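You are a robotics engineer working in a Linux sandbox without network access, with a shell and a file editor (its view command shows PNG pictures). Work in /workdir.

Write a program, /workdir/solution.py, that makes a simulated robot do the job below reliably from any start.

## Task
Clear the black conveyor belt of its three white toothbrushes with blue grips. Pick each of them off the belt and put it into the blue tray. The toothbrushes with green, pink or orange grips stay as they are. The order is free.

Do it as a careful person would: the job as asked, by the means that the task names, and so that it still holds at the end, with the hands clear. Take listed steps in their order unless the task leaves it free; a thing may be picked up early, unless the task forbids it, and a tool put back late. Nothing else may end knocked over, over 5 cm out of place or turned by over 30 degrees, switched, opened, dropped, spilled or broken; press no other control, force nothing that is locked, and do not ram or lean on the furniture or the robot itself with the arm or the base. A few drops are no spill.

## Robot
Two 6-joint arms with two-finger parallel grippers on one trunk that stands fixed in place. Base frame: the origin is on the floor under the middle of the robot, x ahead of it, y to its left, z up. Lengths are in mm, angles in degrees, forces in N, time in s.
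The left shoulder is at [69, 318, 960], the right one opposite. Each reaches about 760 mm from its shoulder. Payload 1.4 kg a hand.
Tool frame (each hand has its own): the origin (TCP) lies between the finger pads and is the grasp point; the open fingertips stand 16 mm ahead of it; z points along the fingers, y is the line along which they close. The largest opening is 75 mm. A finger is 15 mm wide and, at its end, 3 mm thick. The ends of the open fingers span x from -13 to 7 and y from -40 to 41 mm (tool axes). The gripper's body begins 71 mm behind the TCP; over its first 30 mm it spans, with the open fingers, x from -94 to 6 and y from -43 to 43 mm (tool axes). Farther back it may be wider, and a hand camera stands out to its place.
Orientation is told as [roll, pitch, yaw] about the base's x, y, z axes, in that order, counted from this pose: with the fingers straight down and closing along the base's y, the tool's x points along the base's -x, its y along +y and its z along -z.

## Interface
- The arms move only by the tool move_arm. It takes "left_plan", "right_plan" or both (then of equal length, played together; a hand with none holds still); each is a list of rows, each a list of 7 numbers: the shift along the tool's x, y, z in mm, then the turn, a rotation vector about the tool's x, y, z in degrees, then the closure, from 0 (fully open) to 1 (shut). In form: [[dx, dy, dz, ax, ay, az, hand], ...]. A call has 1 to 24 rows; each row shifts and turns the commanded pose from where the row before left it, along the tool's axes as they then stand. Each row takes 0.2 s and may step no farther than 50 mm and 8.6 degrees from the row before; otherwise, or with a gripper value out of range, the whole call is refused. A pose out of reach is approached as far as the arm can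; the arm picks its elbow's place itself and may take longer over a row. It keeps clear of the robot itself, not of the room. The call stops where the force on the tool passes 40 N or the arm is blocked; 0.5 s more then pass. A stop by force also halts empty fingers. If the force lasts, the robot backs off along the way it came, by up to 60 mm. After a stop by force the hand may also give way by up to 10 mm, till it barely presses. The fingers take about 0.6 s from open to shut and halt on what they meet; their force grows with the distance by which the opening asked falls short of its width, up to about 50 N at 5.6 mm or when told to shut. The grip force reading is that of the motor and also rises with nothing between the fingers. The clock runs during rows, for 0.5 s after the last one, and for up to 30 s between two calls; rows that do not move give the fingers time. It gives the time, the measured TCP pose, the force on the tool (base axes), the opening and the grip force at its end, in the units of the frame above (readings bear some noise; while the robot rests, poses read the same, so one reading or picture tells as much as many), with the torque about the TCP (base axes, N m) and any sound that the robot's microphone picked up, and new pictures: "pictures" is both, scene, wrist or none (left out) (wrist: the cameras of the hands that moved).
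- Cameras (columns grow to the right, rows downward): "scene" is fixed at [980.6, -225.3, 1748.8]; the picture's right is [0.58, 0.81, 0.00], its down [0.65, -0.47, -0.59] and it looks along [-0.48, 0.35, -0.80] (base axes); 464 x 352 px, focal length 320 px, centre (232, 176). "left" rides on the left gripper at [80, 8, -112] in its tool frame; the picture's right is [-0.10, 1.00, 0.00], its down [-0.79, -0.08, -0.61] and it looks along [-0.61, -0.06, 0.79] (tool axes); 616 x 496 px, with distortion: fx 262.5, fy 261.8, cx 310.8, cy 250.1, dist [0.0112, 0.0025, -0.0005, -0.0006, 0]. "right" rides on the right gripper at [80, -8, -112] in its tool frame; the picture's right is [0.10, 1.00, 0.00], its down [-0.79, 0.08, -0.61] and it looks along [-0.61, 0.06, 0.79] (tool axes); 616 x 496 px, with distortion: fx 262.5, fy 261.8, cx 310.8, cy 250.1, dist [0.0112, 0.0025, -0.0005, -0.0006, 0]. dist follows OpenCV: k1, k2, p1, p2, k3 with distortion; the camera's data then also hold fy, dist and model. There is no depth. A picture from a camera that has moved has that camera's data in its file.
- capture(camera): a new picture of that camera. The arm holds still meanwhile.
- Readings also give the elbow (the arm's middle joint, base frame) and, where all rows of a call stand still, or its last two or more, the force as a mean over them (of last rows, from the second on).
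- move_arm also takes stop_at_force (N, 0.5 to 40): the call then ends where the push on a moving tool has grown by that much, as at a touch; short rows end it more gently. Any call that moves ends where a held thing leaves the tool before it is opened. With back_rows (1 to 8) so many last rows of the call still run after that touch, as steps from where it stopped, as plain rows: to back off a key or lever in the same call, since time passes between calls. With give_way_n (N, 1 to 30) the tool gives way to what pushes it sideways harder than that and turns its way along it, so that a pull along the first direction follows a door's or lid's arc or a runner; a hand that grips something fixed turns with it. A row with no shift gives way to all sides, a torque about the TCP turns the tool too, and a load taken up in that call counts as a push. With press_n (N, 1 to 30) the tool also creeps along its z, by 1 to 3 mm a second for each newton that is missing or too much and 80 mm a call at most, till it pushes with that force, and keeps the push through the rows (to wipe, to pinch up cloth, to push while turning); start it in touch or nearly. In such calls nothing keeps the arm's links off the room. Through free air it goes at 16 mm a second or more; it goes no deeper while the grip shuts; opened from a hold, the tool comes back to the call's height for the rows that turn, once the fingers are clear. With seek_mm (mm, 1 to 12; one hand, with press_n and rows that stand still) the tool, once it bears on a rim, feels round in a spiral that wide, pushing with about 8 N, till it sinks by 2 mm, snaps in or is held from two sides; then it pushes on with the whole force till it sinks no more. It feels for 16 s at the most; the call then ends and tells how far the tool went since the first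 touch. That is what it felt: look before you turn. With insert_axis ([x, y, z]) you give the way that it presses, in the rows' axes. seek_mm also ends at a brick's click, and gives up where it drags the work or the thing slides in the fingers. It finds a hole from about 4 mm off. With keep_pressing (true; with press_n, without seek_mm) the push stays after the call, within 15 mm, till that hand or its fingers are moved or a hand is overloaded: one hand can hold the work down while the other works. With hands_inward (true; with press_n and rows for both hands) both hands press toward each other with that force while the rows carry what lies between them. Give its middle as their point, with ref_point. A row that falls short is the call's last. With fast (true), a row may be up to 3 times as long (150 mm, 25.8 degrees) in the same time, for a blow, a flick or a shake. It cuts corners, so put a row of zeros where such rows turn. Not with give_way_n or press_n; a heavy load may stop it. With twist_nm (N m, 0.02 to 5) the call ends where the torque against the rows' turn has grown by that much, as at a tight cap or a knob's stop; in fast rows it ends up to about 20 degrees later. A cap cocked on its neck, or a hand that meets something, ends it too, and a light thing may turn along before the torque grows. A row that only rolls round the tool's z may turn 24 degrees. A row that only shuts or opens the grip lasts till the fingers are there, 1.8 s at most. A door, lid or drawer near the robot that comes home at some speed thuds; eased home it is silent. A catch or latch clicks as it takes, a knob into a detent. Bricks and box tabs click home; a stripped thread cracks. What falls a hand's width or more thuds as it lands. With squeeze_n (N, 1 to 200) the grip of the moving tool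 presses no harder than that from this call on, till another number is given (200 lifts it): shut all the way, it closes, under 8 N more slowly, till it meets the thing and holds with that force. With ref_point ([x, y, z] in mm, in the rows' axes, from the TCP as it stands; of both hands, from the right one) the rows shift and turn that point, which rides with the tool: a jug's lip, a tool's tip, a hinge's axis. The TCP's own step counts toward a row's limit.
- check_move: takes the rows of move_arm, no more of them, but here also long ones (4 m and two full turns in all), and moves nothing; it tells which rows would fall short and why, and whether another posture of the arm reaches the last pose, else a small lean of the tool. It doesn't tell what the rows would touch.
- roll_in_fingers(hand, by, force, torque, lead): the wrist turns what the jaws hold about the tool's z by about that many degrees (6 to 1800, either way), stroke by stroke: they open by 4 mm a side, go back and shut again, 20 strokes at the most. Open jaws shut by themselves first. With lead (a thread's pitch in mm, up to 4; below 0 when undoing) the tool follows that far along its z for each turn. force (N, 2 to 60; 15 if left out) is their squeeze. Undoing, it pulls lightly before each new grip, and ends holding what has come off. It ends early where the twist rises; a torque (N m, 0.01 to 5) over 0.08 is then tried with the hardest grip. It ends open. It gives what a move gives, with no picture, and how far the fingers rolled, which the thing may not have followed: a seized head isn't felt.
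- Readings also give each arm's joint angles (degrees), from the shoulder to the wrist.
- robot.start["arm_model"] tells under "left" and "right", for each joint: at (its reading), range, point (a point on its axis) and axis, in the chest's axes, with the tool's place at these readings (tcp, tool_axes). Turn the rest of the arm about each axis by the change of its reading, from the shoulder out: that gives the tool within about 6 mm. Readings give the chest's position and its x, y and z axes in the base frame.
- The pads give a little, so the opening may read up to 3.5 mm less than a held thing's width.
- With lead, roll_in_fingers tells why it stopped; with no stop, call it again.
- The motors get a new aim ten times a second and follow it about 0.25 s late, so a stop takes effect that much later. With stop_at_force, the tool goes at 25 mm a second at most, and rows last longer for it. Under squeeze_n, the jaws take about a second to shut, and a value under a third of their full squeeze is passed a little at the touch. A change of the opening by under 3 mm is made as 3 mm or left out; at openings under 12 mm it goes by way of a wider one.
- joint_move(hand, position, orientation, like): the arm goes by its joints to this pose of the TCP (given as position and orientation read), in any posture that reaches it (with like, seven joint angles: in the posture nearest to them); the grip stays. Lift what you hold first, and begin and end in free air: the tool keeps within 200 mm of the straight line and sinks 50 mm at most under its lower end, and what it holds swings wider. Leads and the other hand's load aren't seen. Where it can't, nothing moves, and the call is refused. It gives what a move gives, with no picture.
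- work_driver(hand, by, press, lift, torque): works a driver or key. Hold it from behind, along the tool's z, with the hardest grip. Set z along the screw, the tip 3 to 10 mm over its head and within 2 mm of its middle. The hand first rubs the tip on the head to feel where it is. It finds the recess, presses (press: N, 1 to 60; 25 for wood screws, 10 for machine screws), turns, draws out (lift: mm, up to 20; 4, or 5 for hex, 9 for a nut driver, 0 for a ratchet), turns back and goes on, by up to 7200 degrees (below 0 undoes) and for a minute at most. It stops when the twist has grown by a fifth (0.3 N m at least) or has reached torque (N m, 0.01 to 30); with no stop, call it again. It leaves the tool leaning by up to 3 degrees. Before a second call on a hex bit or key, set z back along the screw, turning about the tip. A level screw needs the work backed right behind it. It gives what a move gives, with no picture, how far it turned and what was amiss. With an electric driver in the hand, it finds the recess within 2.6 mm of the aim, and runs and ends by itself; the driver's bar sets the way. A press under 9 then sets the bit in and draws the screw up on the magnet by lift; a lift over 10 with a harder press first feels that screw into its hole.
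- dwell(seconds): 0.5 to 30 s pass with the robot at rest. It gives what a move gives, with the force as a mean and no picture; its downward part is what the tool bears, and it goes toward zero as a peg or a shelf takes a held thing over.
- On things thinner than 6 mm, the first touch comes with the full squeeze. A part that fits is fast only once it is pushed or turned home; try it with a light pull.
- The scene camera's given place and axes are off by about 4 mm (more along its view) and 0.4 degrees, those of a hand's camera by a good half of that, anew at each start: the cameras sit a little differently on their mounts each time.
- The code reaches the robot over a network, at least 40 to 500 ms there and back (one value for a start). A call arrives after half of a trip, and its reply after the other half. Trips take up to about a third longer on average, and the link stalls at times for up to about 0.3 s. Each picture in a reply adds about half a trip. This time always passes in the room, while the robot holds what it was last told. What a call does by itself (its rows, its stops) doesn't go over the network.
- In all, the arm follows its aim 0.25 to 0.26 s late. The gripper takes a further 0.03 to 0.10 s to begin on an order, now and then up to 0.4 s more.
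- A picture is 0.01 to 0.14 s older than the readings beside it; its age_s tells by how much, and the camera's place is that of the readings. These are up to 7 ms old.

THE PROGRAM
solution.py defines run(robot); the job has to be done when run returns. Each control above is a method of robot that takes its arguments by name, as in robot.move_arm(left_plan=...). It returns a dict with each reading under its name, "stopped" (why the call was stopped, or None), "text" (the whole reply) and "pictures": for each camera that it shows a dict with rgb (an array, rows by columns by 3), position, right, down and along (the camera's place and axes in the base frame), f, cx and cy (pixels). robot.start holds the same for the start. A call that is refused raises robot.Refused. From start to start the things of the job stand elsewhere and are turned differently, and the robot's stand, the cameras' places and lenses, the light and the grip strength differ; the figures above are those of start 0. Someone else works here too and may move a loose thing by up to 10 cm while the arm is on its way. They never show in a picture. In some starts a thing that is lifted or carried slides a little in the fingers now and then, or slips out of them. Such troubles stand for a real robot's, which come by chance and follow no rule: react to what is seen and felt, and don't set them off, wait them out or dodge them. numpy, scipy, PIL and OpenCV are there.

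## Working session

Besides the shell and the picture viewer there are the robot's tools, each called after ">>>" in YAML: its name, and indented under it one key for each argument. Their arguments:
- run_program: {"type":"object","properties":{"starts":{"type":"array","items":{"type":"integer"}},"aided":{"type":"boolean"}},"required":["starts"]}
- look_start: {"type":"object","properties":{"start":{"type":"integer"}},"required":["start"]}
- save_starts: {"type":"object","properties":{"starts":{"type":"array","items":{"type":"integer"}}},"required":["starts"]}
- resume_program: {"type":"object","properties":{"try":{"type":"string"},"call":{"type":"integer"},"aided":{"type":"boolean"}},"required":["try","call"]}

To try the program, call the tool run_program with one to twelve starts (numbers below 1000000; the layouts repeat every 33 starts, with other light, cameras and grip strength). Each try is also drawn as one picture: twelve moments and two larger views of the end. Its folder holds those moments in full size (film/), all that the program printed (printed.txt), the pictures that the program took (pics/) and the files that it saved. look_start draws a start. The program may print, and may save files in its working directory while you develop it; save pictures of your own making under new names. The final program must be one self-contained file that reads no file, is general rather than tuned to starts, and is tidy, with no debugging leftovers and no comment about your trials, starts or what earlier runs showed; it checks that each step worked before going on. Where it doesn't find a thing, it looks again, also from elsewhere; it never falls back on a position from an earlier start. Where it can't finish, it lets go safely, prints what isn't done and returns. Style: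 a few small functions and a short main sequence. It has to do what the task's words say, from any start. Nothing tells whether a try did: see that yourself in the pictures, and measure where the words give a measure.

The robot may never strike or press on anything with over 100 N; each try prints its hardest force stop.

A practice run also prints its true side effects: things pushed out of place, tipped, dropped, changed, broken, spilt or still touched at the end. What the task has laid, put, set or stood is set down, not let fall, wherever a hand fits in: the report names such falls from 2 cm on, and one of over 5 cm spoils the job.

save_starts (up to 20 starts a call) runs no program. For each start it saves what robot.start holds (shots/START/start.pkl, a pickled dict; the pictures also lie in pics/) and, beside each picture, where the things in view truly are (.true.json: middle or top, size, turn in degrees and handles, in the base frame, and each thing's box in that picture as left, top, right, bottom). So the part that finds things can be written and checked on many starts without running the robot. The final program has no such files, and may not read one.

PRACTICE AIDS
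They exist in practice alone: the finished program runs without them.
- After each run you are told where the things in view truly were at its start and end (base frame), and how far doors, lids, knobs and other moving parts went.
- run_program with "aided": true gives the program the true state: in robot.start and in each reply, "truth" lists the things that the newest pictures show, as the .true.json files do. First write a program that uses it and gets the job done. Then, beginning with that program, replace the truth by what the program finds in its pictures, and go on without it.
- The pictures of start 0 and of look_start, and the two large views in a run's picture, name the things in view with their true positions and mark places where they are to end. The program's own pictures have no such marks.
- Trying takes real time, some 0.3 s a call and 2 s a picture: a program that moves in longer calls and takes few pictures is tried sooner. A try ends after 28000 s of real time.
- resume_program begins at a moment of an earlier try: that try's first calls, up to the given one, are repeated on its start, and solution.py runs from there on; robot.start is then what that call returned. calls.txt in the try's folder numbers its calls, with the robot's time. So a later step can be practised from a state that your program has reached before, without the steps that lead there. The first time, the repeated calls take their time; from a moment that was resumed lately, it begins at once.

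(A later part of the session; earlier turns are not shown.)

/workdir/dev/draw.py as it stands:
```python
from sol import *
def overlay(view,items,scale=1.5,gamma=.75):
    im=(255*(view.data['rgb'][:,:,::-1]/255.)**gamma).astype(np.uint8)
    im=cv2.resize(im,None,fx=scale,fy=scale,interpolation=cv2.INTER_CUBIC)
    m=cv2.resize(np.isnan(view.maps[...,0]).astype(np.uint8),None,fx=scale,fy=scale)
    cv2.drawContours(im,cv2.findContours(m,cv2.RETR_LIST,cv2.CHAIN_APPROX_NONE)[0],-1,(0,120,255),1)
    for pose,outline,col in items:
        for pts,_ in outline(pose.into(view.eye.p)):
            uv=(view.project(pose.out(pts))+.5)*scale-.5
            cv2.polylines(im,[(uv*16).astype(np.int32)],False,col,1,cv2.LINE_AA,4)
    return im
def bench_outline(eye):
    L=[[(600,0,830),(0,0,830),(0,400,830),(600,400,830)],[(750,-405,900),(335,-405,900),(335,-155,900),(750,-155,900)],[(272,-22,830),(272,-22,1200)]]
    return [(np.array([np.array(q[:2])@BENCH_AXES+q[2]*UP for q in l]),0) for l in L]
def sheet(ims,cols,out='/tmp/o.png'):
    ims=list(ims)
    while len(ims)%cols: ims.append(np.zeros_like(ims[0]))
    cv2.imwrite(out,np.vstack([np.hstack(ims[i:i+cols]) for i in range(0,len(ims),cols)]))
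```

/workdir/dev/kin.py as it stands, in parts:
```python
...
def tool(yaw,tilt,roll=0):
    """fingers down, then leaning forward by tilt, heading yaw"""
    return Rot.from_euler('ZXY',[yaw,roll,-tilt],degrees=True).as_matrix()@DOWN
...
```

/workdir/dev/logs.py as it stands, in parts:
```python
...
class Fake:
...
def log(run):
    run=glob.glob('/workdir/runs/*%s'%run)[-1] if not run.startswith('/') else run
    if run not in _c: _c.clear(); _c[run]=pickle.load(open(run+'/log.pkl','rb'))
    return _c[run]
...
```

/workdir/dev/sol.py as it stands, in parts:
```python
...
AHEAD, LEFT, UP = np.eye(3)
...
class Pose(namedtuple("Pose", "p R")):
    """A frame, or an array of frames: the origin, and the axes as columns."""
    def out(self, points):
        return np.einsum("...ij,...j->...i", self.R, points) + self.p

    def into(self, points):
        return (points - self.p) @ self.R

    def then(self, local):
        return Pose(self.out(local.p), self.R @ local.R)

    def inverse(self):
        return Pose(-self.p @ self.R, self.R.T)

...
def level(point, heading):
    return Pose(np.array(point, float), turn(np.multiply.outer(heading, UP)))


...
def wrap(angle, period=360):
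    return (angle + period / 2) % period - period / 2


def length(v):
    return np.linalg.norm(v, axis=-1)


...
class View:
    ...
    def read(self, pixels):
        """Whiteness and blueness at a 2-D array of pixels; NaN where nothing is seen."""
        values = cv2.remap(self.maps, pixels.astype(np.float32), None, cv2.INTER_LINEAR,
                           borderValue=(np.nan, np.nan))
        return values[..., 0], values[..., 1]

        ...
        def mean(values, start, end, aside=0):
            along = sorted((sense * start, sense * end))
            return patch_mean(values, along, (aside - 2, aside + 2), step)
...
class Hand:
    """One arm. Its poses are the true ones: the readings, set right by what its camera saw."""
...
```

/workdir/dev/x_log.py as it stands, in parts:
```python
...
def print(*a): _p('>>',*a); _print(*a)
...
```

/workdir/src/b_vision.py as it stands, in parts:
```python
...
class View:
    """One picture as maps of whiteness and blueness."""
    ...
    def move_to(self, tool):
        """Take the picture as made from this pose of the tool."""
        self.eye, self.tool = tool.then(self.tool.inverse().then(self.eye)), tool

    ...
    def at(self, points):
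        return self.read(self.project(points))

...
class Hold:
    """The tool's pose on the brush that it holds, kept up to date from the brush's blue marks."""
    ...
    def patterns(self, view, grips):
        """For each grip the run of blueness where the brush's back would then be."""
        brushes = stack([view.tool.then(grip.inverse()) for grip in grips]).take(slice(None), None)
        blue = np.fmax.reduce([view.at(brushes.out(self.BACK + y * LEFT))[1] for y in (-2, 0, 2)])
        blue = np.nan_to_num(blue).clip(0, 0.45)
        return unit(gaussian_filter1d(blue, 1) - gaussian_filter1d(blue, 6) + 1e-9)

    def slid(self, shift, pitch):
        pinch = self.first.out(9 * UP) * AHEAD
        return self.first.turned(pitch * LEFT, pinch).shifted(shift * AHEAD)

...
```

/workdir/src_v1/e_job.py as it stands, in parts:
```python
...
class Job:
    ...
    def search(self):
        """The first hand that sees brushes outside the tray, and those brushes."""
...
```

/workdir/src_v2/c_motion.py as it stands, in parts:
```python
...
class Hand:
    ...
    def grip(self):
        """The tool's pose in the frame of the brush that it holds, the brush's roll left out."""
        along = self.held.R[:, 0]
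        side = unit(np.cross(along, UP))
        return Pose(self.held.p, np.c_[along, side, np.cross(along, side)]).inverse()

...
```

```bash
cd /workdir; cat src/e_job.py; cat dev/mk.sh dev/build.sh; ls dev
```

```text
# ---------------------------------------------------------------- the job

PARKED = {"left": 35, "right": -5}
MOST_STEPS, MOST_SETBACKS = 40, 12
OVERSHOOT = 3.0  # The soft wrist lets the fingers slide ahead as they touch down.


def in_tray(tray, brush):
    ends = tray.into(brush.out(np.outer((-BRUSH_HALF, BRUSH_HALF), AHEAD)))
    return np.all(np.abs(ends[:, :2]) < TRAY_HALF + 6)


def survey(hand, bearings):
    """Look round from near the shoulder, and learn how the hand sits off its readings."""
    hand.bend = np.zeros(3)
    hand.go(hand.pose.shifted(max(0, BELT_Z + 75 - hand.pose.p[2]) * UP))
    hand.open_to(0)
    views = []
    for toward in bearings:
        hand.go(hand.station(220, toward, 1040, 25))
        views.append(hand.look())
    hand.bend = find_bend(views, hand.shoulder)
    for view in views:
        view.move_to(hand.true(view.tool))
    hand.go(hand.station(220, PARKED[hand.name], 1020, 25))
    return views


class Job:
    """What is known of the workplace, and the steps of the work."""

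    def __init__(self, robot):
        self.scene = View(robot.start, "scene")
        self.left, self.right = self.hands = Hand(robot, "left"), Hand(robot, "right")
        self.plan = self.tray = self.tray_seen_by = self.busy = None
        self.contents, self.counted, self.leads, self.shaken = [], 0, [], False

    @property
    def inside(self):
        return [self.tray.then(brush) for brush in self.contents]

    def on_table(self, across):
        return self.plan.bench(120, across, TABLE_Z)

    def on_belt(self, along):
        return self.plan.bench(along, np.mean(BELT_SIDES), BELT_Z)

    def get_bearings(self):
        views = survey(self.right, (45, 5)) + survey(self.left, (35, -10))
        self.plan = Planner(self.hands, find_bench(views + [self.scene]))
        self.tray = find_tray(self.scene, self.on_table(200), 280)[1]
        if not self.note_tray(None, views[-1]):
            self.leads = self.table_places(self.left)

    def park(self):
        if self.busy:
            self.travel(self.busy, self.busy.station(220, PARKED[self.busy.name], 1020, 25))
            self.busy = None

    def past_post(self, hand, point):
        """The angle by which a point lies on the belt's side of the post, seen from a shoulder."""
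        return bearing(point - hand.shoulder) - bearing(self.plan.post - hand.shoulder)

    def travel(self, hand, target):
        """Go to a pose in free air, the other arm out of the way, drawn in to pass the post."""
        if hand is not self.busy:
            self.park()
            self.busy = hand
        post = (self.plan.post - hand.shoulder) * FLAT
        sides = [self.past_post(hand, pose.p) for pose in (hand.pose, target)]
        drawn_in = [hand.station(min(220, length(post) - 215),
                                 bearing(post) + np.sign(side) * max(abs(side), 28), 1020, 25)
                    for side in sides if sides[0] * sides[1] < 0]
        hand.go(*drawn_in, target)

    def look(self, hand, point):
        self.travel(hand, self.plan.viewpoint(hand, point))
        return hand.look()

    def note_tray(self, hand, view):
        share, tray = find_tray(view, self.on_table(200), 280)
        if share > 0.8:
            flipped = abs(wrap(tray.heading - self.tray.heading)) > 90
            self.tray, self.tray_seen_by = tray.then(level((0, 0, 0), 180 * flipped)), hand
        return share > 0.8

    def table_places(self, hand):
        return [(hand, point) for point in
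                (self.tray.p * FLAT + TABLE_Z * UP, self.on_table(110), self.on_table(290))]

    def loose_brushes(self, hand, point):
        """Look at a place. Notes what lies in the tray, and gives the brushes outside it."""
        view = self.look(hand, point)
        if point[2] == BELT_Z:
            return list(filter(self.plan.lies_on_belt, find_brushes(view, point, 230, 0.45)))
        if self.note_tray(hand, view):
            point = point * FLAT + (self.tray.p[2] + TRAY_FLOOR / 2) * UP
        brushes = find_brushes(view, point, 230, 0.58, self.inside)
        seen = [brush for brush in brushes if in_tray(self.tray, brush)]
        unseen = [old for old in self.inside if all(length(old.p - new.p) > 20 for new in brushes)]
        kept = seen + unseen[:max(0, len(self.contents) - len(seen))]
        self.contents = [self.tray.inverse().then(brush) for brush in kept]
        self.counted = max(self.counted, len(seen))
        return [brush for brush in brushes if not in_tray(self.tray, brush)]

    def places(self):
        """Where to look: at the leads, at the belt and, while a brush is missing, all round."""
        yield from self.leads + [(self.left, self.on_belt(500))]
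        for place in ([(self.left, self.on_belt(along)) for along in (400, 620)]
                      + self.table_places(self.left) + self.table_places(self.right)):
            if self.counted < BRUSHES:
                yield place

    def ways_on(self, hand, grips, onward, detour=0):
        """For each grip the better of laying the brush in the tray, or on the table on its way."""
        direct = self.plan.into_tray(hand, grips, self.tray, self.inside)
        relayed = self.plan.onto_table(hand, grips, self.tray, self.inside, onward)
        return [one if one.cost + detour < other.cost or other.cost >= HOPELESS else other
                for one, other in zip(direct, relayed)]

    def onward(self):
        return {hand: np.array([plan.cost for plan in
                                self.plan.into_tray(hand, self.plan.grips, self.tray, self.inside)])
                for hand in self.hands}

    def choose(self, brushes):
        """The hand, brush and grip with which a brush gets to the tray most easily."""
        onward, options = self.onward(), []
        for hand in self.hands:
            later = [plan.cost for plan in self.ways_on(hand, self.plan.grips, onward)]
            for brush in brushes:
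                rods = self.plan.rods(self.tray, self.inside + [b for b in brushes if b is not brush])
                costs = self.plan.pick_costs(hand, stack([upright(brush)]), rods)[0] + later
                options.append((costs.min(), hand, brush, costs.argmin()))
        cost, *choice = min(options, key=lambda option: option[0])
        if cost >= HOPELESS:
            raise Trouble("no hand can get that brush to the tray")
        return choice

    def pick(self, hand, brush, number):
        grip = self.plan.grips.take(number)
        self.plan.grip_costs[number] += FAILED_GRIP_COST
        hand.open_to(OPENING)
        for height in (65, 28):
            self.travel(hand, hand.eased(upright(brush).then(grip).shifted(height * UP)))
            brush = track_brush(hand.look(), brush)
        if hand.lower(upright(brush).then(grip), -12) > 11:
            raise Trouble("the fingers came down on something")
        hand.open_to(0)
        hand.hold, self.counted = Hold(grip, hand.picture()), 0
        hand.lift(20)
        hand.lift(45)
        if not hand.holds:
            raise Trouble("the brush did not stay in the fingers")
        self.plan.grip_costs[number] -= FAILED_GRIP_COST

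    def lay(self, hand, plan):
        if plan.cost >= HOPELESS:
            raise Trouble("there is no place to lay the brush")
        to_tray = in_tray(self.tray, plan.spot)
        place = self.tray.inverse().then(plan.spot)

        def target():
            grip = hand.hold.grip
            short = -OVERSHOOT * np.sign(grip.R[0, 2]) * AHEAD
            return self.tray.then(place).then(rolled(plan.roll)).then(grip.shifted(short))

        for height in (70, 34):
            self.travel(hand, hand.eased(target().shifted(height * UP)))
            view = hand.look()
            if to_tray:
                self.tray = track_tray(view, self.tray)
        if hand.lower(target(), 4.5 if to_tray else -12) > (12 if to_tray else 18):
            hand.hold.failures += 1
            raise Trouble("the brush came down on something")
        hand.open_to(RELEASE)
        hand.hold, self.contents = None, self.contents + [place] * bool(to_tray)
        self.leads = [(hand, (self.tray if to_tray else plan.spot).p * FLAT + TABLE_Z * UP)]
        hand.go(Pose(hand.pose.out(-18 * UP), hand.pose.R))
        hand.lift(50)
        hand.open_to(0)

    def deliver(self, hand):
        if self.tray_seen_by is not hand:
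            if not any(self.note_tray(hand, self.look(*place)) for place in self.table_places(hand)):
                raise Trouble("the blue tray is not to be seen")
        detour = FAILED_LAY_COST * hand.hold.failures
        self.lay(hand, self.ways_on(hand, stack([hand.hold.grip]), self.onward(), detour)[0])

    def fetch(self):
        """Look for a brush outside the tray and take it. False if there is none."""
        for seer, point in self.places():
            brushes = self.loose_brushes(seer, point)
            if brushes:
                hand, brush, grip = self.choose(brushes)
                self.leads = [(hand, brush.p * FLAT + point * UP)]
                if hand is seer:
                    self.pick(hand, brush, grip)
                return True
        return False

    def recover(self):
        """After a setback: get clear, and note where a lost brush may lie."""
        hand, self.shaken = self.busy, False
        if hand and self.past_post(hand, hand.pose.p) < 0:
            self.tray_seen_by = None
            if hand.hold and not hand.holds:
                self.leads = self.table_places(hand)
        if hand and not hand.holds:
            hand.hold = None
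        if hand and hand.pose.p[2] < 980:
            hand.lift(40)

    def step(self):
        """Do the next thing. False once there is nothing left to do."""
        if self.shaken:
            self.recover()
        if self.plan is None:
            self.get_bearings()
        if self.busy and self.busy.holds:
            self.deliver(self.busy)
            return True
        return self.fetch()

    def leave(self):
        """Lay on the table what a hand still holds, and draw back."""
        hand = self.busy
        if hand and hand.holds:
            self.lay(hand, self.plan.onto_table(hand, stack([hand.hold.grip]), self.tray, self.inside)[0])
        self.park()


def run(robot):
    job, setbacks = Job(robot), 0
    for _ in range(MOST_STEPS):
        try:
            if setbacks > MOST_SETBACKS or not job.step():
                break
        except (Trouble, robot.Refused) as trouble:
            print("Setback:", trouble)
            job.shaken, setbacks = True, setbacks + 1
    try:
        job.leave()
    except (Trouble, robot.Refused) as trouble:
        print("Could not draw back:", trouble)
    if job.counted < BRUSHES:
        print(f"Not done: only {job.counted} of the {BRUSHES} brushes were seen in the tray.")
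    else:
        print("Done: the brushes lie in the blue tray.")
#!/bin/bash
cd /workdir; dev/build.sh; cat dev/sol.py dev/x_log.py > solution.py; python -c "import solution"
#!/bin/bash
cd /workdir; cat src/[a-z]_*.py > ${1:-dev/sol.py}
build.sh
common.py
draw.py
ed.py
held_set.py
kin.py
logs.py
mk.sh
sheet.py
snap.pkl
sol.py
stand.pkl
strip.py
survey.py
t_belt.py
t_bench.py
t_bench2.py
t_dbg.py
t_ends.py
t_find.py
t_hand.py
t_list.py
t_manh.py
t_ortho.py
t_pivot.py
t_plan.py
t_re.py
t_reg.py
t_scene.py
t_slide.py
t_tray.py
t_white.py
x_log.py
x_probe.py
x_survey.py
```

```bash
cd /workdir; cat dev/t_slide.py dev/logs.py dev/x_log.py dev/ed.py; ls runs; ls runs/016* | head -30
```

```text
import sys,re; sys.path.insert(0,'/workdir/dev')
from held_set import *
def grip_of(txt):
    x,y,z,t,r=map(float,re.findall(r'-?\d+',txt))
    g=leaning((x,0,z),0 if t>0 else 180,abs(t))
    return g,t
def raw(run,i):
    l=log(run)[1][i]; blank=View.blank; View.blank=lambda *a:None
    v=View(l['reading'],l['hand']); View.blank=blank; return v
S=np.arange(-92,93,2.0); BACK=np.c_[S,0*S,np.interp(S,PROFILE[:,0],PROFILE[:,1]+PROFILE[:,2])]
from scipy.ndimage import gaussian_filter1d as gf
def prof(v,grips):
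    helds=stack([v.tool.then(g.inverse()) for g in grips]).take(slice(None),None)
    b=np.fmax.reduce([v.at(helds.out(BACK+y*LEFT))[1] for y in (-2,0,2)])
    b=np.nan_to_num(b).clip(0,.45)
    b=gf(b,1,axis=1)-gf(b,6,axis=1)
    return unit(b)
G=box_points(np.arange(-20,21,2),np.arange(-21,22,3))
def slide(v0,v,g,lam=0.1):
    ref=prof(v0,[g])[0]
    gs=[g.turned(p*LEFT,g.out(9*UP)*AHEAD).shifted(s*AHEAD) for s,p in G]
    c=prof(v,gs)@ref
    t=c-lam*length(G/10); k=t.argmax(); z=np.argmin(length(G))
    return G[k],c[k]/10,c[z]/10,G[c.argmax()]
if __name__=='__main__':
    firsts=[]
    for run in ['012_start0','012_start6','012_start25']+['013_start%d'%k for k in range(6)]:
        for i,g,e,first in held_views(run):
            if first:
                gr,t=grip_of(g)
                if run[2]=='2': gr=gr.shifted(-7*UP)
                v0=raw(run,i); firsts.append((run,i,g,gr,v0,log(run)[1][i]['hand'])); print(); print(run,i,g[4:],end=': ')
            else:
                r=slide(v0,raw(run,i),gr); print('%d(%d,%d)%.0f/%.0f'%(i,*r[0],r[1]*1000,r[2]*1000),end=' ')
    print('\ncross')
    for a in firsts:
        for b in firsts:
            if a is b or b[0][2]=='2' or a[5]!=b[5] or a[2]==b[2] or a[0][2]=='2': continue
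            ta,tb=grip_of(a[2])[1],grip_of(b[2])[1]
            ds=b[3].out(9*UP)[0]-a[3].out(9*UP)[0]
            if ta*tb>0 and abs(ds)<23:
                r=slide(a[4],b[4],a[3]); print(a[0],a[1],b[1],'true %.0f %.0f'%(ds,-(tb-ta)),'est',r[0],'%.0f/%.0f'%(r[1]*1000,r[2]*1000),r[3])
import sys,time,glob,pickle; sys.path.insert(0,'/workdir/dev')
from draw import *
import sol
np.set_printoptions(precision=1,suppress=True,linewidth=200,formatter={'float':lambda v:'%5.1f'%v})
class Fake:
    def __init__(s,start): s.start=start
_c={}
def log(run):
    run=glob.glob('/workdir/runs/*%s'%run)[-1] if not run.startswith('/') else run
    if run not in _c: _c.clear(); _c[run]=pickle.load(open(run+'/log.pkl','rb'))
    return _c[run]
def view(run,i):
    start,L=log(run); l=L[i]; h=Hand(Fake(start),l['hand']); h.bend=l['bend']; h.reading=l['reading']
    v=View(l['reading'],l['hand']); v.move_to(h.pose); v.log=l
    for c in hand_corners(h.opening): v.blank(v.tool.out(c))
    return v
def ps(p): return 'None' if p is None else '(%.0f,%.0f,%.0f h%.0f p%.1f r%.0f)'%(*p.p,p.heading,np.degrees(np.arcsin(p.R[2,0])),np.degrees(np.arctan2(p.R[2,1],p.R[2,2])))
if __name__=='__main__':
    run=sys.argv[1]; sc=float(sys.argv[2]); cols=int(sys.argv[3]); ims=[]
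    for i in map(int,sys.argv[4:]):
        v=view(run,i)
        items=[(Pose(*f[3]),getattr(sol,f[0]),(0,255,0) if f[1]>.68 else (0,0,255)) for f in v.log['fits'] if f[1]>.5 and sc>0]
        im=overlay(v,items,abs(sc),.9); cv2.putText(im,'#%d'%i,(5,20),0,.7,(0,255,255),2); ims.append(im)
    sheet(ims,cols)


# ---- development wrapper
import pickle, time, sys
np.set_printoptions(precision=1,suppress=True,linewidth=200)
_W=[]; _LOG=[]; _OUT=[]; _N=[0]
def _p(*a): _OUT.append('[%d] '%_N[0]+' '.join(str(x) for x in a))
def _ps(p): return 'None' if p is None else '(%.0f,%.0f,%.0f h%.0f p%.0f r%.0f)'%(*p.p,p.heading,np.degrees(np.arcsin(p.R[2,0])),np.degrees(np.arctan2(p.R[2,1],p.R[2,2])))
def _gs(g):
    return 'grip(%.0f,%.0f,%.0f t%.0f r%.0f)'%(*g.p,np.degrees(np.arctan2(g.R[0,2],-g.R[2,2])),np.degrees(np.arcsin(g.R[1,2])))
class _Spy:
    def __init__(s,r): s.r=r; s.start=r.start; s.Refused=r.Refused; s.truth={}
    def __getattr__(s,n):
        def f(**k):
            o=getattr(s.r,n)(**k); _N[0]+=1
            _W.append((o['left_grip_width'],o['right_grip_width']))
            if o.get('stopped'): _p('STOP',o['stopped'][:70],_W[-5:],o['left_position'],o['right_position'])
            if 'ound' in o.get('text',''): _p('TEXT',[l for l in o['text'].split('\n') if 'ound' in l])
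            return o
        return f
def _wrap(owner,name,after):
    f=owner[name] if isinstance(owner,dict) else getattr(owner,name)
    def g(*a,**k):
        r=f(*a,**k); after(r,*a); return r
    if isinstance(owner,dict): owner[name]=g
    else: setattr(owner,name,g)
_G=globals(); _trace=[]
def _look(v,h):
    _LOG.append(dict(n=_N[0],hand=h.name,bend=h.bend.copy(),held=h.hold.grip if h.holds else None,reading=h.reading,fits=[]))
    v.idx=len(_LOG)-1
_wrap(Hand,'picture',_look)
_last=[0]
def _fit(r,v,pose,outline,*a):
    _last[0]=r[0]
    if hasattr(v,'idx'): _LOG[v.idx]['fits'].append((outline.__name__,r[0],tuple(pose),tuple(r[1])))
_wrap(_G,'fit_outline',_fit)
_wrap(_G,'fit_brush',lambda r,*a:_last.__setitem__(0,r[0]))
_bf=brush_fits; _M=[]
def brush_fits(*a):
    _M[:]=list(_bf(*a)); return list(_M)
def _fb(r,v,c,*a):
    B=[]
    for m,q in sorted(_M,key=lambda f:-f[0]):
        if m>.45 and not any(same_brush(o[1],q) for o in B): B.append((m,q))
    B=[(m if any(q is x for x in r) else -m,q) for m,q in B]
    _LOG[v.idx]['fits']=[f for f in _LOG[v.idx]['fits'] if f[0][0]!='b']+[('brush_outline',m+.08,tuple(q),tuple(q)) for m,q in B]; _LOG[v.idx]['centre']=c
    _p('#%d brushes'%v.idx,*['%.2f%s'%(m,_ps(q)) for m,q in B])
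_wrap(_G,'find_brushes',_fb)
_wrap(_G,'track_brush',lambda r,v,b:_p('#%d track'%v.idx,'%.2f'%_last[0],b.into(r.p),_ps(r)))
_wrap(Hold,'check',lambda r,h,v:np.abs(h.grip.p-h.first.p).max()>.1 and _p('#%d held'%v.idx,'%.2f'%(h.patterns(v,[h.grip])[0]@h.pattern),_gs(h.grip),'nominal %.2f'%(h.patterns(v,[h.first])[0]@h.pattern)))
_wrap(_G,'track_tray',lambda r,v,b:_p('#%d ttray'%v.idx,'%.2f'%_last[0],b.into(r.p),_ps(r)))
_wrap(_G,'find_tray',lambda r,v,*a:_p('#%s tray'%getattr(v,'idx','s'),'%.2f'%r[0],_ps(r[1])))
_wrap(_G,'find_bend',lambda r,*a:_p('bend',r))
_wrap(Job,'choose',lambda r,j,*a:_p('choose',r[0].name,_ps(r[1]),_gs(j.plan.grips.take(r[2]))))
_wrap(Job,'ways_on',lambda r,j,h,g,*a:len(r)==1 and _p('lay %.1f'%r[0].cost,_ps(j.tray.inverse().then(r[0].spot)),'roll',r[0].roll))
_wrap(Hand,'go',lambda r,h,*t:_trace.append((h.pose,h.reading[h.name+'_wrist_force'][2])))
_wrap(Hand,'open_to',lambda r,h,o:o==0 and h.opening>2 and _p('width',h.opening))
_lower=Hand.lower
def _low(h,t,*a):
    _trace.clear(); r=_lower(h,t,*a); e=way(t.heading+180); A=np.array([e,np.cross(UP,e),UP])
    _p('lower',' '.join('%.0f/%.0f/%.1f'%tuple(A@(q.p-t.p)) for q,f in _trace),'rot',A@rotvec(h.pose.R@t.R.T),'Fz',_trace[-1][1]); return r
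Hand.lower=_low
_print=print
def print(*a): _p('>>',*a); _print(*a)
_run=run
def run(robot):
    try: _run(_Spy(robot))
    finally:
        for l in _LOG: l['held']=l['held'] and tuple(l['held'])
        pickle.dump((robot.start,_LOG),open('log.pkl','wb')); open('trace.txt','w').write('\n'.join(_OUT)+'\n')
def sub(f,*pairs):
    s=open(f).read()
    for a,b in pairs:
        assert s.count(a)==1,(f,a,s.count(a)); s=s.replace(a,b)
    open(f,'w').write(s)
def cut(f,a,b,new):
    s=open(f).read(); i=s.index(a); j=s.index(b,i) if b else len(s); open(f,'w').write(s[:i]+new+s[j:])
G,V,M,P,J=('/workdir/src/'+n for n in ('a_geometry.py','b_vision.py','c_motion.py','d_plan.py','e_job.py'))
002_start1
004_start0
005_start0
005_start1
005_start31
006_start1
006_start24
006_start9
007_start1
008_start21
009_start21
010_start0
010_start13
010_start18
010_start19
010_start25
010_start28
010_start29
010_start30
010_start31
010_start4
010_start5
010_start8
011_start6
012_start0
012_start25
012_start6
013_start0
013_start1
013_start2
013_start3
013_start4
013_start5
014_start2
015_start33
015_start36
015_start38
015_start41
015_start43
015_start58
015_start62
015_start63
016_start72
016_start73
016_start75
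016_start77
016_start78
016_start79
016_start80
016_start81
016_start82
016_start83
016_start97
016_start98
runs/016_start72:
calls.txt
film
film.png
log.pkl
pics
printed.txt
solution.py
trace.txt

runs/016_start73:
calls.txt
film
film.png
log.pkl
pics
printed.txt
solution.py
trace.txt

runs/016_start75:
calls.txt
film
film.png
log.pkl
pics
printed.txt
solution.py
trace.txt
```

```bash
cd /workdir; cat > dev/t_hold.py <<'EOF'
import sys; sys.path.insert(0,'/workdir/dev')
from logs import *
from scipy.ndimage import gaussian_filter1d as gf
def raw(run,i):
    start,L=log(run); l=L[i]; h=Hand(Fake(start),l['hand']); h.bend=l['bend']; h.reading=l['reading']
    v=View(l['reading'],l['hand']); v.move_to(h.pose); return v
def strength(v,g):
    b=v.tool.then(g.inverse())
    blue=np.fmax.reduce([v.at(b.out(Hold.BACK+y*LEFT)[None])[1] for y in (-2,0,2)]); blue=np.nan_to_num(blue).clip(0,.45)
    return length(gf(blue,1)-gf(blue,6))[0]
for run in sorted(glob.glob('/workdir/runs/01[56]_*')):
    start,L=log(run); H=None
    for i,l in enumerate(L):
        w=l['reading'][l['hand']+'_grip_width']
        if l['held'] is None and w>2 and w<20 and i+1<len(L) and L[i+1]['held'] is not None:
            g=Pose(*L[i+1]['held']); v0=raw(run,i); H=Hold(g,v0)
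            print(); print(run[-11:],i,'w%.0f'%w,'s%.0f t%.0f'%(g.p[0],np.degrees(np.arcsin(g.R[0,2]))),'str %.2f'%strength(v0,g),end=': ')
        elif l['held'] is not None and H is not None:
            v=raw(run,i); m=H.patterns(v,[H.slid(*s) for s in H.SLIDES])@H.pattern
            b=np.argmax(m-0.1*length(H.SLIDES/10).clip(0,1)-0.005*length(H.SLIDES)); z=np.argmin(length(H.SLIDES))
            print('%.0f'%(100*m[z]) + ('' if b==z else '->(%d,%d)%.0f'%(*H.SLIDES[b],100*m[b])),end=' ')
        elif l['held'] is None: H=None
EOF
python dev/t_hold.py
```

```text
015_start33 7 w12 s-24 t20 str 0.91: 84 99 97 
015_start33 15 w12 s-72 t35 str 0.49: 91 96 
015_start33 22 w12 s-25 t25 str 0.85: 85 99 99 
015_start33 30 w12 s-41 t30 str 0.74: 99 98 
015_start33 37 w12 s-29 t-30 str 0.83: 98 98 98 
015_start36 10 w12 s-57 t40 str 0.43: 95 98 97 
015_start36 18 w10 s27 t-40 str 0.71: 90 91 
015_start36 25 w11 s17 t-40 str 0.72: 93 93 
015_start38 7 w12 s-67 t40 str 0.39: 98 96 98 
015_start38 17 w12 s-26 t30 str 0.79: 97 95 
015_start38 24 w11 s17 t-35 str 0.86: 95 88->(2,0)93 
015_start41 11 w12 s-24 t20 str 0.82: 79 99 98 
015_start41 19 w12 s-67 t40 str 0.56: 92->(2,0)96 82->(2,0)95 
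015_start41 26 w11 s17 t-35 str 0.84: 87 92->(-2,0)96 96 
015_start41 34 w12 s-57 t40 str 0.36: 91->(2,0)97 92 
015_start43 7 w12 s-25 t25 str 0.78: 78->(2,0)84 99 99 
015_start43 15 w12 s-56 t30 str 0.70: 74->(4,0)98 80->(2,0)96 
015_start43 22 w12 s-41 t30 str 0.76: 93 99 99 
015_start43 30 w12 s-26 t30 str 0.80: 87->(2,0)99 80->(2,0)97 
015_start43 37 w11 s1 t-30 str 0.88: 88 97 98 
015_start43 45 w11 s17 t-35 str 0.81: 93 92->(-2,0)97 
015_start58 7 w12 s-24 t20 str 0.85: 81 99 98 
015_start58 15 w13 s-57 t35 str 0.69: 94->(-2,0)99 93->(-2,0)98 
015_start58 22 w11 s1 t-30 str 0.94: 78 94 94 
015_start58 30 w11 s17 t-40 str 0.82: 97 98 99 95 98 
015_start58 40 w12 s-42 t40 str 0.56: 13->(10,-6)57 6->(6,-6)54 7->(-20,6)57 
015_start62 7 w12 s-24 t20 str 0.81: 82->(2,0)91 98 98 
015_start62 15 w12 s-24 t20 str 0.81: 95 95 
015_start62 22 w11 s-1 t-20 str 0.81: 88 97 93 
015_start62 30 w12 s-15 t-25 str 0.81: 90->(2,0)96 76->(0,3)88 
015_start62 37 w10 s15 t-25 str 0.80: 91 98 98 
015_start62 45 w12 s-15 t-25 str 0.84: 75->(0,3)89 85->(0,3)90 
015_start63 10 w12 s-29 t-30 str 0.78: 97 89->(-2,0)95 96 
015_start63 18 w12 s-26 t30 str 0.78: 98 99 
015_start63 25 w12 s-26 t30 str 0.74: 97 98 
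016_start72 10 w12 s-25 t25 str 0.79: 90->(-2,0)97 94 92->(-2,0)96 
016_start72 18 w12 s-25 t25 str 0.77: 91->(-2,0)97 89->(-2,0)97 
016_start72 25 w12 s-26 t30 str 0.73: 93 91->(-2,0)96 
016_start73 7 w12 s-25 t25 str 0.80: 91 96 90 
016_start73 15 w11 s-0 t-25 str 0.84: 93 91 
016_start73 22 w12 s-15 t-25 str 0.86: 96 96 
016_start75 14 w10 s15 t-25 str 0.37: 40->(0,18)80 17->(20,6)91 38->(20,6)89 
016_start75 22 w11 s16 t-30 str 0.89: 98 99 
016_start75 29 w11 s2 t-40 str 0.83: 96 94->(2,0)98 
016_start77 9 w12 s-67 t40 str 0.44: 95 97 98 
016_start77 17 w12 s-57 t35 str 0.56: 97 96 
016_start78 7 w11 s-8 t15 str 0.84: 90 96 95 
016_start78 15 w12 s-24 t20 str 0.84: 98 98 
016_start78 22 w12 s-24 t20 str 0.85: 99 99 
016_start79 7 w13 s-31 t-20 str 0.72: 82->(0,-3)91 85->(-2,0)93 82->(-2,0)91 
016_start79 17 w11 s-8 t15 str 0.90: 98 98 
016_start79 24 w11 s16 t-30 str 0.88: 95 94 
016_start80 7 w12 s-57 t40 str 0.54: 97 94 83->(-2,0)96 
016_start80 23 w10 s27 t-40 str 0.66: 85->(-2,0)95 92 
016_start81 9 w12 s-27 t35 str 0.65: 96 98 93 
016_start81 17 w11 s2 t-35 str 0.76: 98 99 
016_start81 24 w10 s17 t-35 str 0.74: 95 95 
016_start82 7 w12 s-26 t30 str 0.77: 91 98 97 
016_start82 15 w12 s-41 t30 str 0.74: 99 99 
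016_start82 22 w10 s17 t-35 str 0.78: 97 98 
016_start83 7 w11 s-0 t-25 str 0.80: 86 91 89 
016_start83 15 w11 s-11 t30 str 0.69: 90 88 
016_start83 22 w11 s2 t-35 str 0.73: 94 93 
016_start97 7 w11 s2 t-35 str 0.76: 94 92->(2,0)97 92->(2,0)97 
016_start97 15 w11 s-10 t25 str 0.77: 85->(-2,0)96 83->(-2,0)95 
016_start97 22 w11 s-10 t25 str 0.78: 73->(-2,0)91 83->(-2,0)91 
016_start98 7 w10 s32 t-40 str 0.70: 90->(-2,0)95 96 96 
016_start98 15 w9 s32 t-40 str 0.71: 97 98 
016_start98 22 w10 s32 t-40 str 0.67: 96 97 
```

```bash
cd /workdir; cat runs/016_start75/trace.txt | cut -c1-260; cat runs/016_start77/calls.txt | cut -c1-150 | head -70
```

```text
[6] bend [-0.2  1.3 -0.8]
[13] bend [-1.7  0.1  1.5]
[14] #s tray 0.88 (539,38,830 h25 p0 r0)
[14] #3 tray 1.00 (562,23,820 h25 p-0 r-1)
[16] #4 brushes 0.85(510,537,908 h-120 p0 r3) 0.83(416,545,907 h-147 p0 r-2) 0.78(580,484,906 h-118 p0 r5)
[16] choose left (416,545,907 h-147 p0 r-2) grip(-0,0,10 t-25 r0)
[19] #5 track 0.89 [-0.5 -0.5  0.3] (416,546,908 h-147 p0 r-1)
[21] >> Setback: the brush is no longer where it lay
[24] #7 brushes 0.85(429,604,908 h-147 p0 r-5) 0.79(508,540,907 h-120 p0 r4) 0.77(578,488,906 h-117 p0 r7)
[24] choose left (429,604,908 h-147 p0 r-5) grip(-14,0,10 t-30 r0)
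[27] #8 track 0.89 [-1.   3.6  1.6] (432,602,909 h-148 p0 r-1)
[29] #9 track 0.89 [-0.1  2.   0.2] (433,600,909 h-148 p0 r0)
[37] lower -0/4/19.2 -0/1/13.2 0/0/9.3 -0/-0/4.2 0/-1/1.1 1/-1/0.5 1/-1/0.1 1/-1/0.6 rot [ 0.2 -1.   0.3] Fz 2.6
[38] width 11.7
[41] STOP stopped in row 2 (left hand): the held thing left the tool; the comman [(28.0, 0.0), (11.7, 0.0), (11.7, 0.0), (11.7, 0.0), (0.0, 0.0)] [440.3, 609.2, 970.9] [282.0, -318.9, 1020.1]
[41] >> Setback: the left hand was stopped: stopped in row 2 (left hand): the held thing left the tool; the commanded pose is now the measured one
[44] #11 brushes 0.82(508,540,908 h-120 p0 r4) 0.79(578,488,907 h-117 p0 r7) 0.62(442,600,909 h-151 p0 r-81)
[44] choose left (442,600,909 h-151 p0 r-81) grip(15,0,10 t-25 r0)
[47] #12 track 0.85 [ 1.2 -1.7  6.5] (444,594,912 h-151 p0 r-90)
[49] #13 track 0.77 [ 1.6 -0.2 -0.6] (442,594,912 h-151 p0 r-63)
[58] lower -1/2/17.1 0/1/13.6 1/-0/8.8 1/0/6.6 1/1/1.5 1/0/-2.6 1/1/-2.9 1/0/-3.2 1/0/-2.8 rot [ 0.3 -0.7  0.5] Fz 3.8
[59] width 9.8
[65] #15 held 0.80 grip(18,0,8 t-43 r0) nominal 0.40
[65] #15 tray 1.00 (549,31,830 h26 p-1 r-0)
[65] lay 0.3 (-0,-8,11 h180 p0 r0) roll 0
[67] #16 held 0.91 grip(36,0,10 t-31 r0) nominal 0.17
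[67] #16 ttray 0.96 [-6.9  3.8  0.3] (541,31,830 h26 p-1 r0)
[69] #17 held 0.89 grip(36,0,10 t-31 r0) nominal 0.38
[69] #17 ttray 0.99 [ 4.2  0.8 -0.2] (545,34,830 h25 p-1 r-0)
[79] lower -3/2/22.6 -3/1/22.0 -2/-0/22.0 0/-2/19.4 1/-3/11.7 1/-3/8.6 2/-3/8.1 2/-3/8.0 3/-4/7.3 3/-4/8.0 rot [-2.1 -1.3 -0.7] Fz 3.4
[85] #18 tray 0.99 (551,30,830 h26 p-1 r-0)
[85] #18 brushes 0.66(563,24,843 h-149 p0 r-99)
[87] #19 brushes 0.83(509,537,908 h-120 p0 r3) 0.78(579,484,907 h-118 p0 r5)
[87] choose left (509,537,908 h-120 p0 r3) grip(16,0,10 t-30 r0)
[90] #20 track 0.89 [ 3.  -0.  -0.9] (508,534,907 h-121 p0 r0)
[92] #21 track 0.87 [1.7 0.6 2.3] (507,532,909 h-121 p0 r1)
[101] lower 1/3/18.6 -0/1/15.4 -0/1/10.6 1/0/7.8 0/0/2.5 1/1/-0.5 0/1/-1.0 0/0/-1.4 0/1/-0.9 rot [ 0.2 -0.3  0.1] Fz 1.2
[102] width 10.6
[105] lay 0.8 (0,26,11 h180 p0 r0) roll 10
[108] #23 ttray 1.00 [-4.1  4.2  0.5] (546,32,830 h26 p-1 r0)
[110] #24 ttray 1.00 [-0.8 -0.4  0.2] (545,32,830 h26 p-1 r0)
[115] lower -2/1/20.9 -2/0/15.1 -1/-0/10.7 -0/0/6.2 1/-2/1.7 rot [-0.5 -0.2 -0.3] Fz 1.8
[121] #25 tray 0.99 (551,31,830 h26 p-1 r-0)
[121] #25 brushes 1.06(539,51,841 h-154 p0 r7) 0.68(541,8,840 h-149 p0 r9)
[123] #26 brushes 0.80(578,486,907 h-118 p0 r6)
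[123] choose left (578,486,907 h-118 p0 r6) grip(2,0,9 t-40 r0)
[126] #27 track 0.87 [ 7.5 -0.1 -0.3] (574,480,907 h-118 p0 r1)
[128] #28 track 0.85 [-1.8  0.3 -0.6] (575,481,906 h-118 p0 r-1)
[136] lower 1/3/17.2 1/1/11.3 1/0/7.7 0/0/3.0 0/0/1.4 1/0/0.8 2/1/0.5 2/1/0.9 rot [ 0.3 -1.5  0.2] Fz 4.6
[137] width 10.7
[140] lay 0.3 (0,60,11 h180 p-0 r0) roll -10
[143] #30 ttray 0.91 [-9.2  5.9  0.7] (540,32,830 h26 p-1 r0)
[145] #31 held 0.98 grip(4,0,9 t-40 r0) nominal 0.94
[145] #31 tray 0.85 (538,29,831 h26 p-1 r1)
[145] #31 ttray 0.85 [-3.2 -2.3  0.4] (538,29,831 h26 p-1 r0)
[153] lower 1/2/21.7 1/1/18.8 -1/-0/13.9 0/-1/10.4 0/-1/7.0 0/-1/5.1 1/-1/4.6 2/-1/3.8 rot [-0.1 -1.  -0.3] Fz 6.7
[159] #32 tray 0.99 (552,31,829 h26 p-1 r-0)
[159] #32 brushes 1.05(539,51,841 h-154 p0 r8) 0.95(524,78,835 h-150 p0 r7) 0.87(543,8,839 h-150 p0 r-103)
[161] #33 brushes
[162] >> Done: the brushes lie in the blue tray.
1 1.3 s move_arm
2 3.0 s move_arm
3 6.2 s move_arm
4 7.2 s move_arm
5 9.3 s move_arm
6 10.2 s move_arm
7 11.7 s move_arm
8 12.7 s move_arm
9 14.4 s move_arm
10 18.2 s move_arm
11 19.2 s move_arm
12 21.5 s move_arm
13 22.5 s move_arm
14 25.2 s move_arm
15 29.8 s move_arm
16 30.8 s move_arm
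17 40.6 s move_arm
18 42.9 s move_arm
19 43.9 s move_arm
20 46.3 s move_arm
21 47.2 s move_arm
22 56.4 s move_arm
23 58.4 s move_arm
24 59.3 s move_arm
25 60.7 s move_arm
26 61.7 s move_arm
27 62.9 s move_arm
28 63.8 s move_arm
29 64.8 s move_arm
30 65.8 s move_arm
31 66.7 s move_arm
32 67.7 s move_arm
33 68.7 s move_arm
34 70.2 s move_arm
35 71.4 s move_arm
36 72.7 s move_arm
37 74.1 s move_arm
38 79.7 s move_arm
39 80.9 s move_arm
40 81.8 s move_arm
41 85.6 s move_arm
42 86.6 s move_arm
43 87.9 s move_arm
44 88.9 s move_arm
45 90.1 s move_arm
46 91.1 s move_arm
47 92.1 s move_arm
48 93.1 s move_arm
49 94.1 s move_arm
50 95.1 s move_arm
51 96.1 s move_arm
52 97.1 s move_arm
53 98.7 s move_arm
54 99.6 s move_arm
55 101.0 s move_arm
56 102.6 s move_arm
57 105.2 s move_arm
58 106.1 s move_arm
59 118.5 s move_arm
60 119.9 s move_arm
61 120.9 s move_arm
62 130.3 s move_arm
63 132.5 s move_arm
64 133.4 s move_arm
65 134.8 s move_arm
66 135.8 s move_arm
67 136.9 s move_arm
68 137.9 s move_arm
69 138.9 s move_arm
70 139.9 s move_arm
```

```bash
cd /workdir; cat > dev/t_lay.py <<'EOF'
import sys,re,glob; sys.path.insert(0,'/workdir/dev')
import numpy as np
from sol import *
P=r'\((-?\d+),(-?\d+),(-?\d+) h(-?\d+) p(-?\d+) r(-?\d+)\)'
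def pose(m): v=list(map(float,m)); return level(v[:3],v[3])
rows=[]
for run in sorted(sum([glob.glob('/workdir/runs/%s_*'%a) for a in sys.argv[1:]],[])):
    T=open(run+'/trace.txt').read().split('\n'); st=None; tt=[]
    for l in T:
        if 'choose' in l: hand=l.split()[2]; grip=re.search(r'grip\((-?\d+),(-?\d+),(-?\d+) t(-?\d+)',l).groups()
        if ' lay ' in l: place=pose(re.search(P,l).groups()); st='lay' if abs(place.p[0])<30 and abs(place.p[1])<70 else None; tt=[]
        if 'Setback' in l: st=None
        if st and 'ttray' in l: tt.append((l.split()[1],float(l.split()[3]),pose(re.search(P,l).groups())))
        if st=='lay' and 'lower' in l: st='laid'; low=l.split(' rot')[0].split()[-1]
        if st=='laid' and ' tray ' in l: tray=pose(re.search(P,l).groups())
        if st=='laid' and 'brushes' in l:
            if abs(wrap(tray.heading-tt[-1][2].heading))>90: tray=tray.then(level((0,0,0),180))
            want=tray.then(place); B=[pose(m) for m in re.findall(P,l)]
            if B:
                b=min(B,key=lambda b:abs(want.into(b.p)[1])); sg=np.sign(int(grip[3])); e=want.into(b.p)*[sg,sg,1]
                d=[want.R.T@(t[2].p-tray.p)*[sg,sg,1] for t in tt]
                print(run[-11:],hand[0],'%4s'%tt[-1][0],'s%4s t%4s lane%4.0f slant%4.0f'%(grip[0],grip[3],place.p[1],wrap(place.heading,180)),'sh',[t[1] for t in tt],'dtray',[round(x[0]) for x in d],'err %5.1f %5.1f %5.1f'%tuple(e),'low',low)
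                rows.append((abs(int(grip[3])),sg,*e))
            st=None
rows=np.array(rows)
for t in np.unique(rows[:,0]):
    for sg in (1,-1):
        r=rows[(rows[:,0]==t)&(rows[:,1]==sg)]
        if len(r): print(t,sg,len(r),r[:,2].mean().round(1),r[:,2].std().round(1))
print(rows[:,2].mean(),rows[:,2].std())
EOF
python dev/t_lay.py 016
```

```text
016_start72 l  #13 s -25 t  25 lane -34 slant   0 sh [1.0, 0.96] dtray [0, -2] err  -5.4  -2.7   1.0 low -1/-1/3.3
016_start72 l  #20 s -25 t  25 lane  17 slant   0 sh [1.0, 0.98] dtray [1, -2] err  -2.4  -1.3   2.0 low 2/-0/3.3
016_start72 l  #27 s -26 t  30 lane  51 slant   0 sh [0.97, 0.93] dtray [-4, 0] err  -2.0  -2.8   3.0 low 1/0/3.0
016_start73 l  #10 s -25 t  25 lane  -9 slant   0 sh [1.0, 0.92] dtray [-1, -2] err  -2.1  -5.9   2.0 low 0/-1/4.1
016_start73 l  #17 s  -0 t -25 lane  26 slant   0 sh [1.0, 0.93] dtray [2, 1] err  -0.9  -3.7  -1.0 low 1/-0/4.3
016_start73 l  #24 s -15 t -25 lane  60 slant   0 sh [0.98, 0.87] dtray [4, 4] err  -2.0  -2.2  -1.0 low 1/-1/3.4
016_start75 l  #17 s  15 t -25 lane  -8 slant   0 sh [0.96, 0.99] dtray [-9, -4] err   8.2  -2.7   2.0 low 3/-4/8.0
016_start75 l  #24 s  16 t -30 lane  26 slant   0 sh [1.0, 1.0] dtray [-4, -5] err  -2.0  -2.8   0.0 low 1/-2/1.7
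016_start75 l  #31 s   2 t -40 lane  60 slant   0 sh [0.91, 0.85] dtray [-10, -13] err  -4.6  -5.5  -5.0 low 2/-1/3.8
016_start77 l  #12 s -67 t  40 lane  -8 slant   0 sh [1.0, 1.0] dtray [-1, 1] err   5.8  14.3   1.0 low 3/8/7.4
016_start77 l  #19 s -57 t  35 lane  17 slant   0 sh [1.0, 1.0] dtray [-1, 1] err   4.5  14.6   0.0 low 3/7/7.5
016_start78 l  #10 s  -8 t  15 lane -34 slant   0 sh [0.55, 0.51] dtray [2, 2] err  -4.2 -11.3   1.0 low -3/-7/4.4
016_start78 l  #17 s -24 t  20 lane   0 slant  -8 sh [0.98, 0.95] dtray [5, 5] err   1.0  -3.0   2.0 low 0/-1/3.9
016_start78 l  #24 s -24 t  20 lane  34 slant  -8 sh [1.0, 0.97] dtray [3, 3] err  -2.0   3.9   3.0 low 0/1/4.1
016_start79 l  #10 s -31 t -20 lane -17 slant   0 sh [0.81, 0.64] dtray [7, 5] err   0.4   3.6   4.0 low 0/1/2.2
016_start79 l  #19 s  -8 t  15 lane  17 slant   0 sh [0.96, 0.72] dtray [6, 12] err   3.5   5.5   5.0 low -1/-1/4.3
016_start79 l  #26 s  16 t -30 lane  60 slant   0 sh [1.0, 0.83] dtray [6, 9] err   1.4   1.4   4.0 low 1/-1/3.8
016_start80 l  #10 s -57 t  40 lane  -8 slant   0 sh [0.99, 1.0] dtray [-1, 0] err   4.2   3.5   0.0 low 4/1/6.0
016_start80 l  #25 s  27 t -40 lane  25 slant   0 sh [0.95, 1.01] dtray [-3, -4] err  11.5   2.6  -3.0 low 6/1/6.1
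016_start81 l  #12 s -27 t  35 lane  -9 slant   0 sh [1.0, 1.0] dtray [1, 0] err  -0.9  10.9   0.0 low -0/5/4.3
016_start81 l  #19 s   2 t -35 lane  17 slant   0 sh [1.0, 0.93] dtray [2, 2] err   1.2   7.9  -2.0 low 0/1/4.3
016_start81 l  #26 s  17 t -35 lane  51 slant   0 sh [0.83, 0.98] dtray [3, 4] err   0.0   4.2   0.0 low -1/1/3.3
016_start82 l  #10 s -26 t  30 lane  -8 slant   0 sh [0.78, 1.0] dtray [-1, -2] err  -1.7  -3.1   3.0 low 1/-0/4.3
016_start82 l  #17 s -41 t  30 lane  26 slant   0 sh [0.99, 1.0] dtray [1, 2] err   0.2  -0.7   4.0 low 2/-2/3.2
016_start82 l  #24 s  17 t -35 lane  59 slant   0 sh [1.0, 0.85] dtray [1, 3] err  -1.9  -0.2   0.0 low 1/-1/1.8
016_start83 l  #10 s  -0 t -25 lane  -8 slant   0 sh [0.89, 0.72] dtray [-5, -4] err -16.5   4.4   8.0 low 0/7/6.3
016_start83 l  #17 s -11 t  30 lane  25 slant   0 sh [1.0, 0.98] dtray [-5, -5] err  -2.2   0.7   2.0 low 0/1/3.9
016_start83 l  #24 s   2 t -35 lane  60 slant   0 sh [0.7, 0.97] dtray [2, -2] err  -3.2   2.5  -1.0 low 0/1/0.3
016_start97 l  #10 s   2 t -35 lane  -9 slant   0 sh [0.95, 0.74] dtray [1, -1] err  -0.8   9.1   0.0 low 1/6/5.0
016_start97 l  #17 s -10 t  25 lane  26 slant   0 sh [0.95, 0.85] dtray [0, -1] err  -3.6   4.2   2.0 low -0/-1/3.7
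016_start97 l  #24 s -10 t  25 lane  59 slant   0 sh [1.0, 0.89] dtray [-4, -3] err  -5.6  -1.6   5.0 low 1/0/3.0
016_start98 l  #10 s  32 t -40 lane  -9 slant   0 sh [1.0, 0.98] dtray [2, 2] err   7.7   7.0  -3.0 low 4/1/4.1
016_start98 l  #17 s  32 t -40 lane  17 slant   0 sh [1.0, 1.0] dtray [-1, -1] err  10.4   7.6  -3.0 low 3/3/4.8
016_start98 l  #24 s  32 t -40 lane  42 slant   0 sh [0.95, 1.0] dtray [2, 1] err   8.2   7.7  -4.0 low 2/2/4.2
15.0 1 2 -0.4 3.9
20.0 1 2 -0.5 1.5
20.0 -1 1 0.4 0.0
25.0 1 5 -3.8 1.5
25.0 -1 4 -2.8 8.8
30.0 1 4 -1.4 1.0
30.0 -1 2 -0.3 1.7
35.0 1 2 1.8 2.7
35.0 -1 5 -1.0 1.5
40.0 1 2 5.0 0.8
40.0 -1 5 6.6 5.8
0.11457027895155329 5.298460844311997
```

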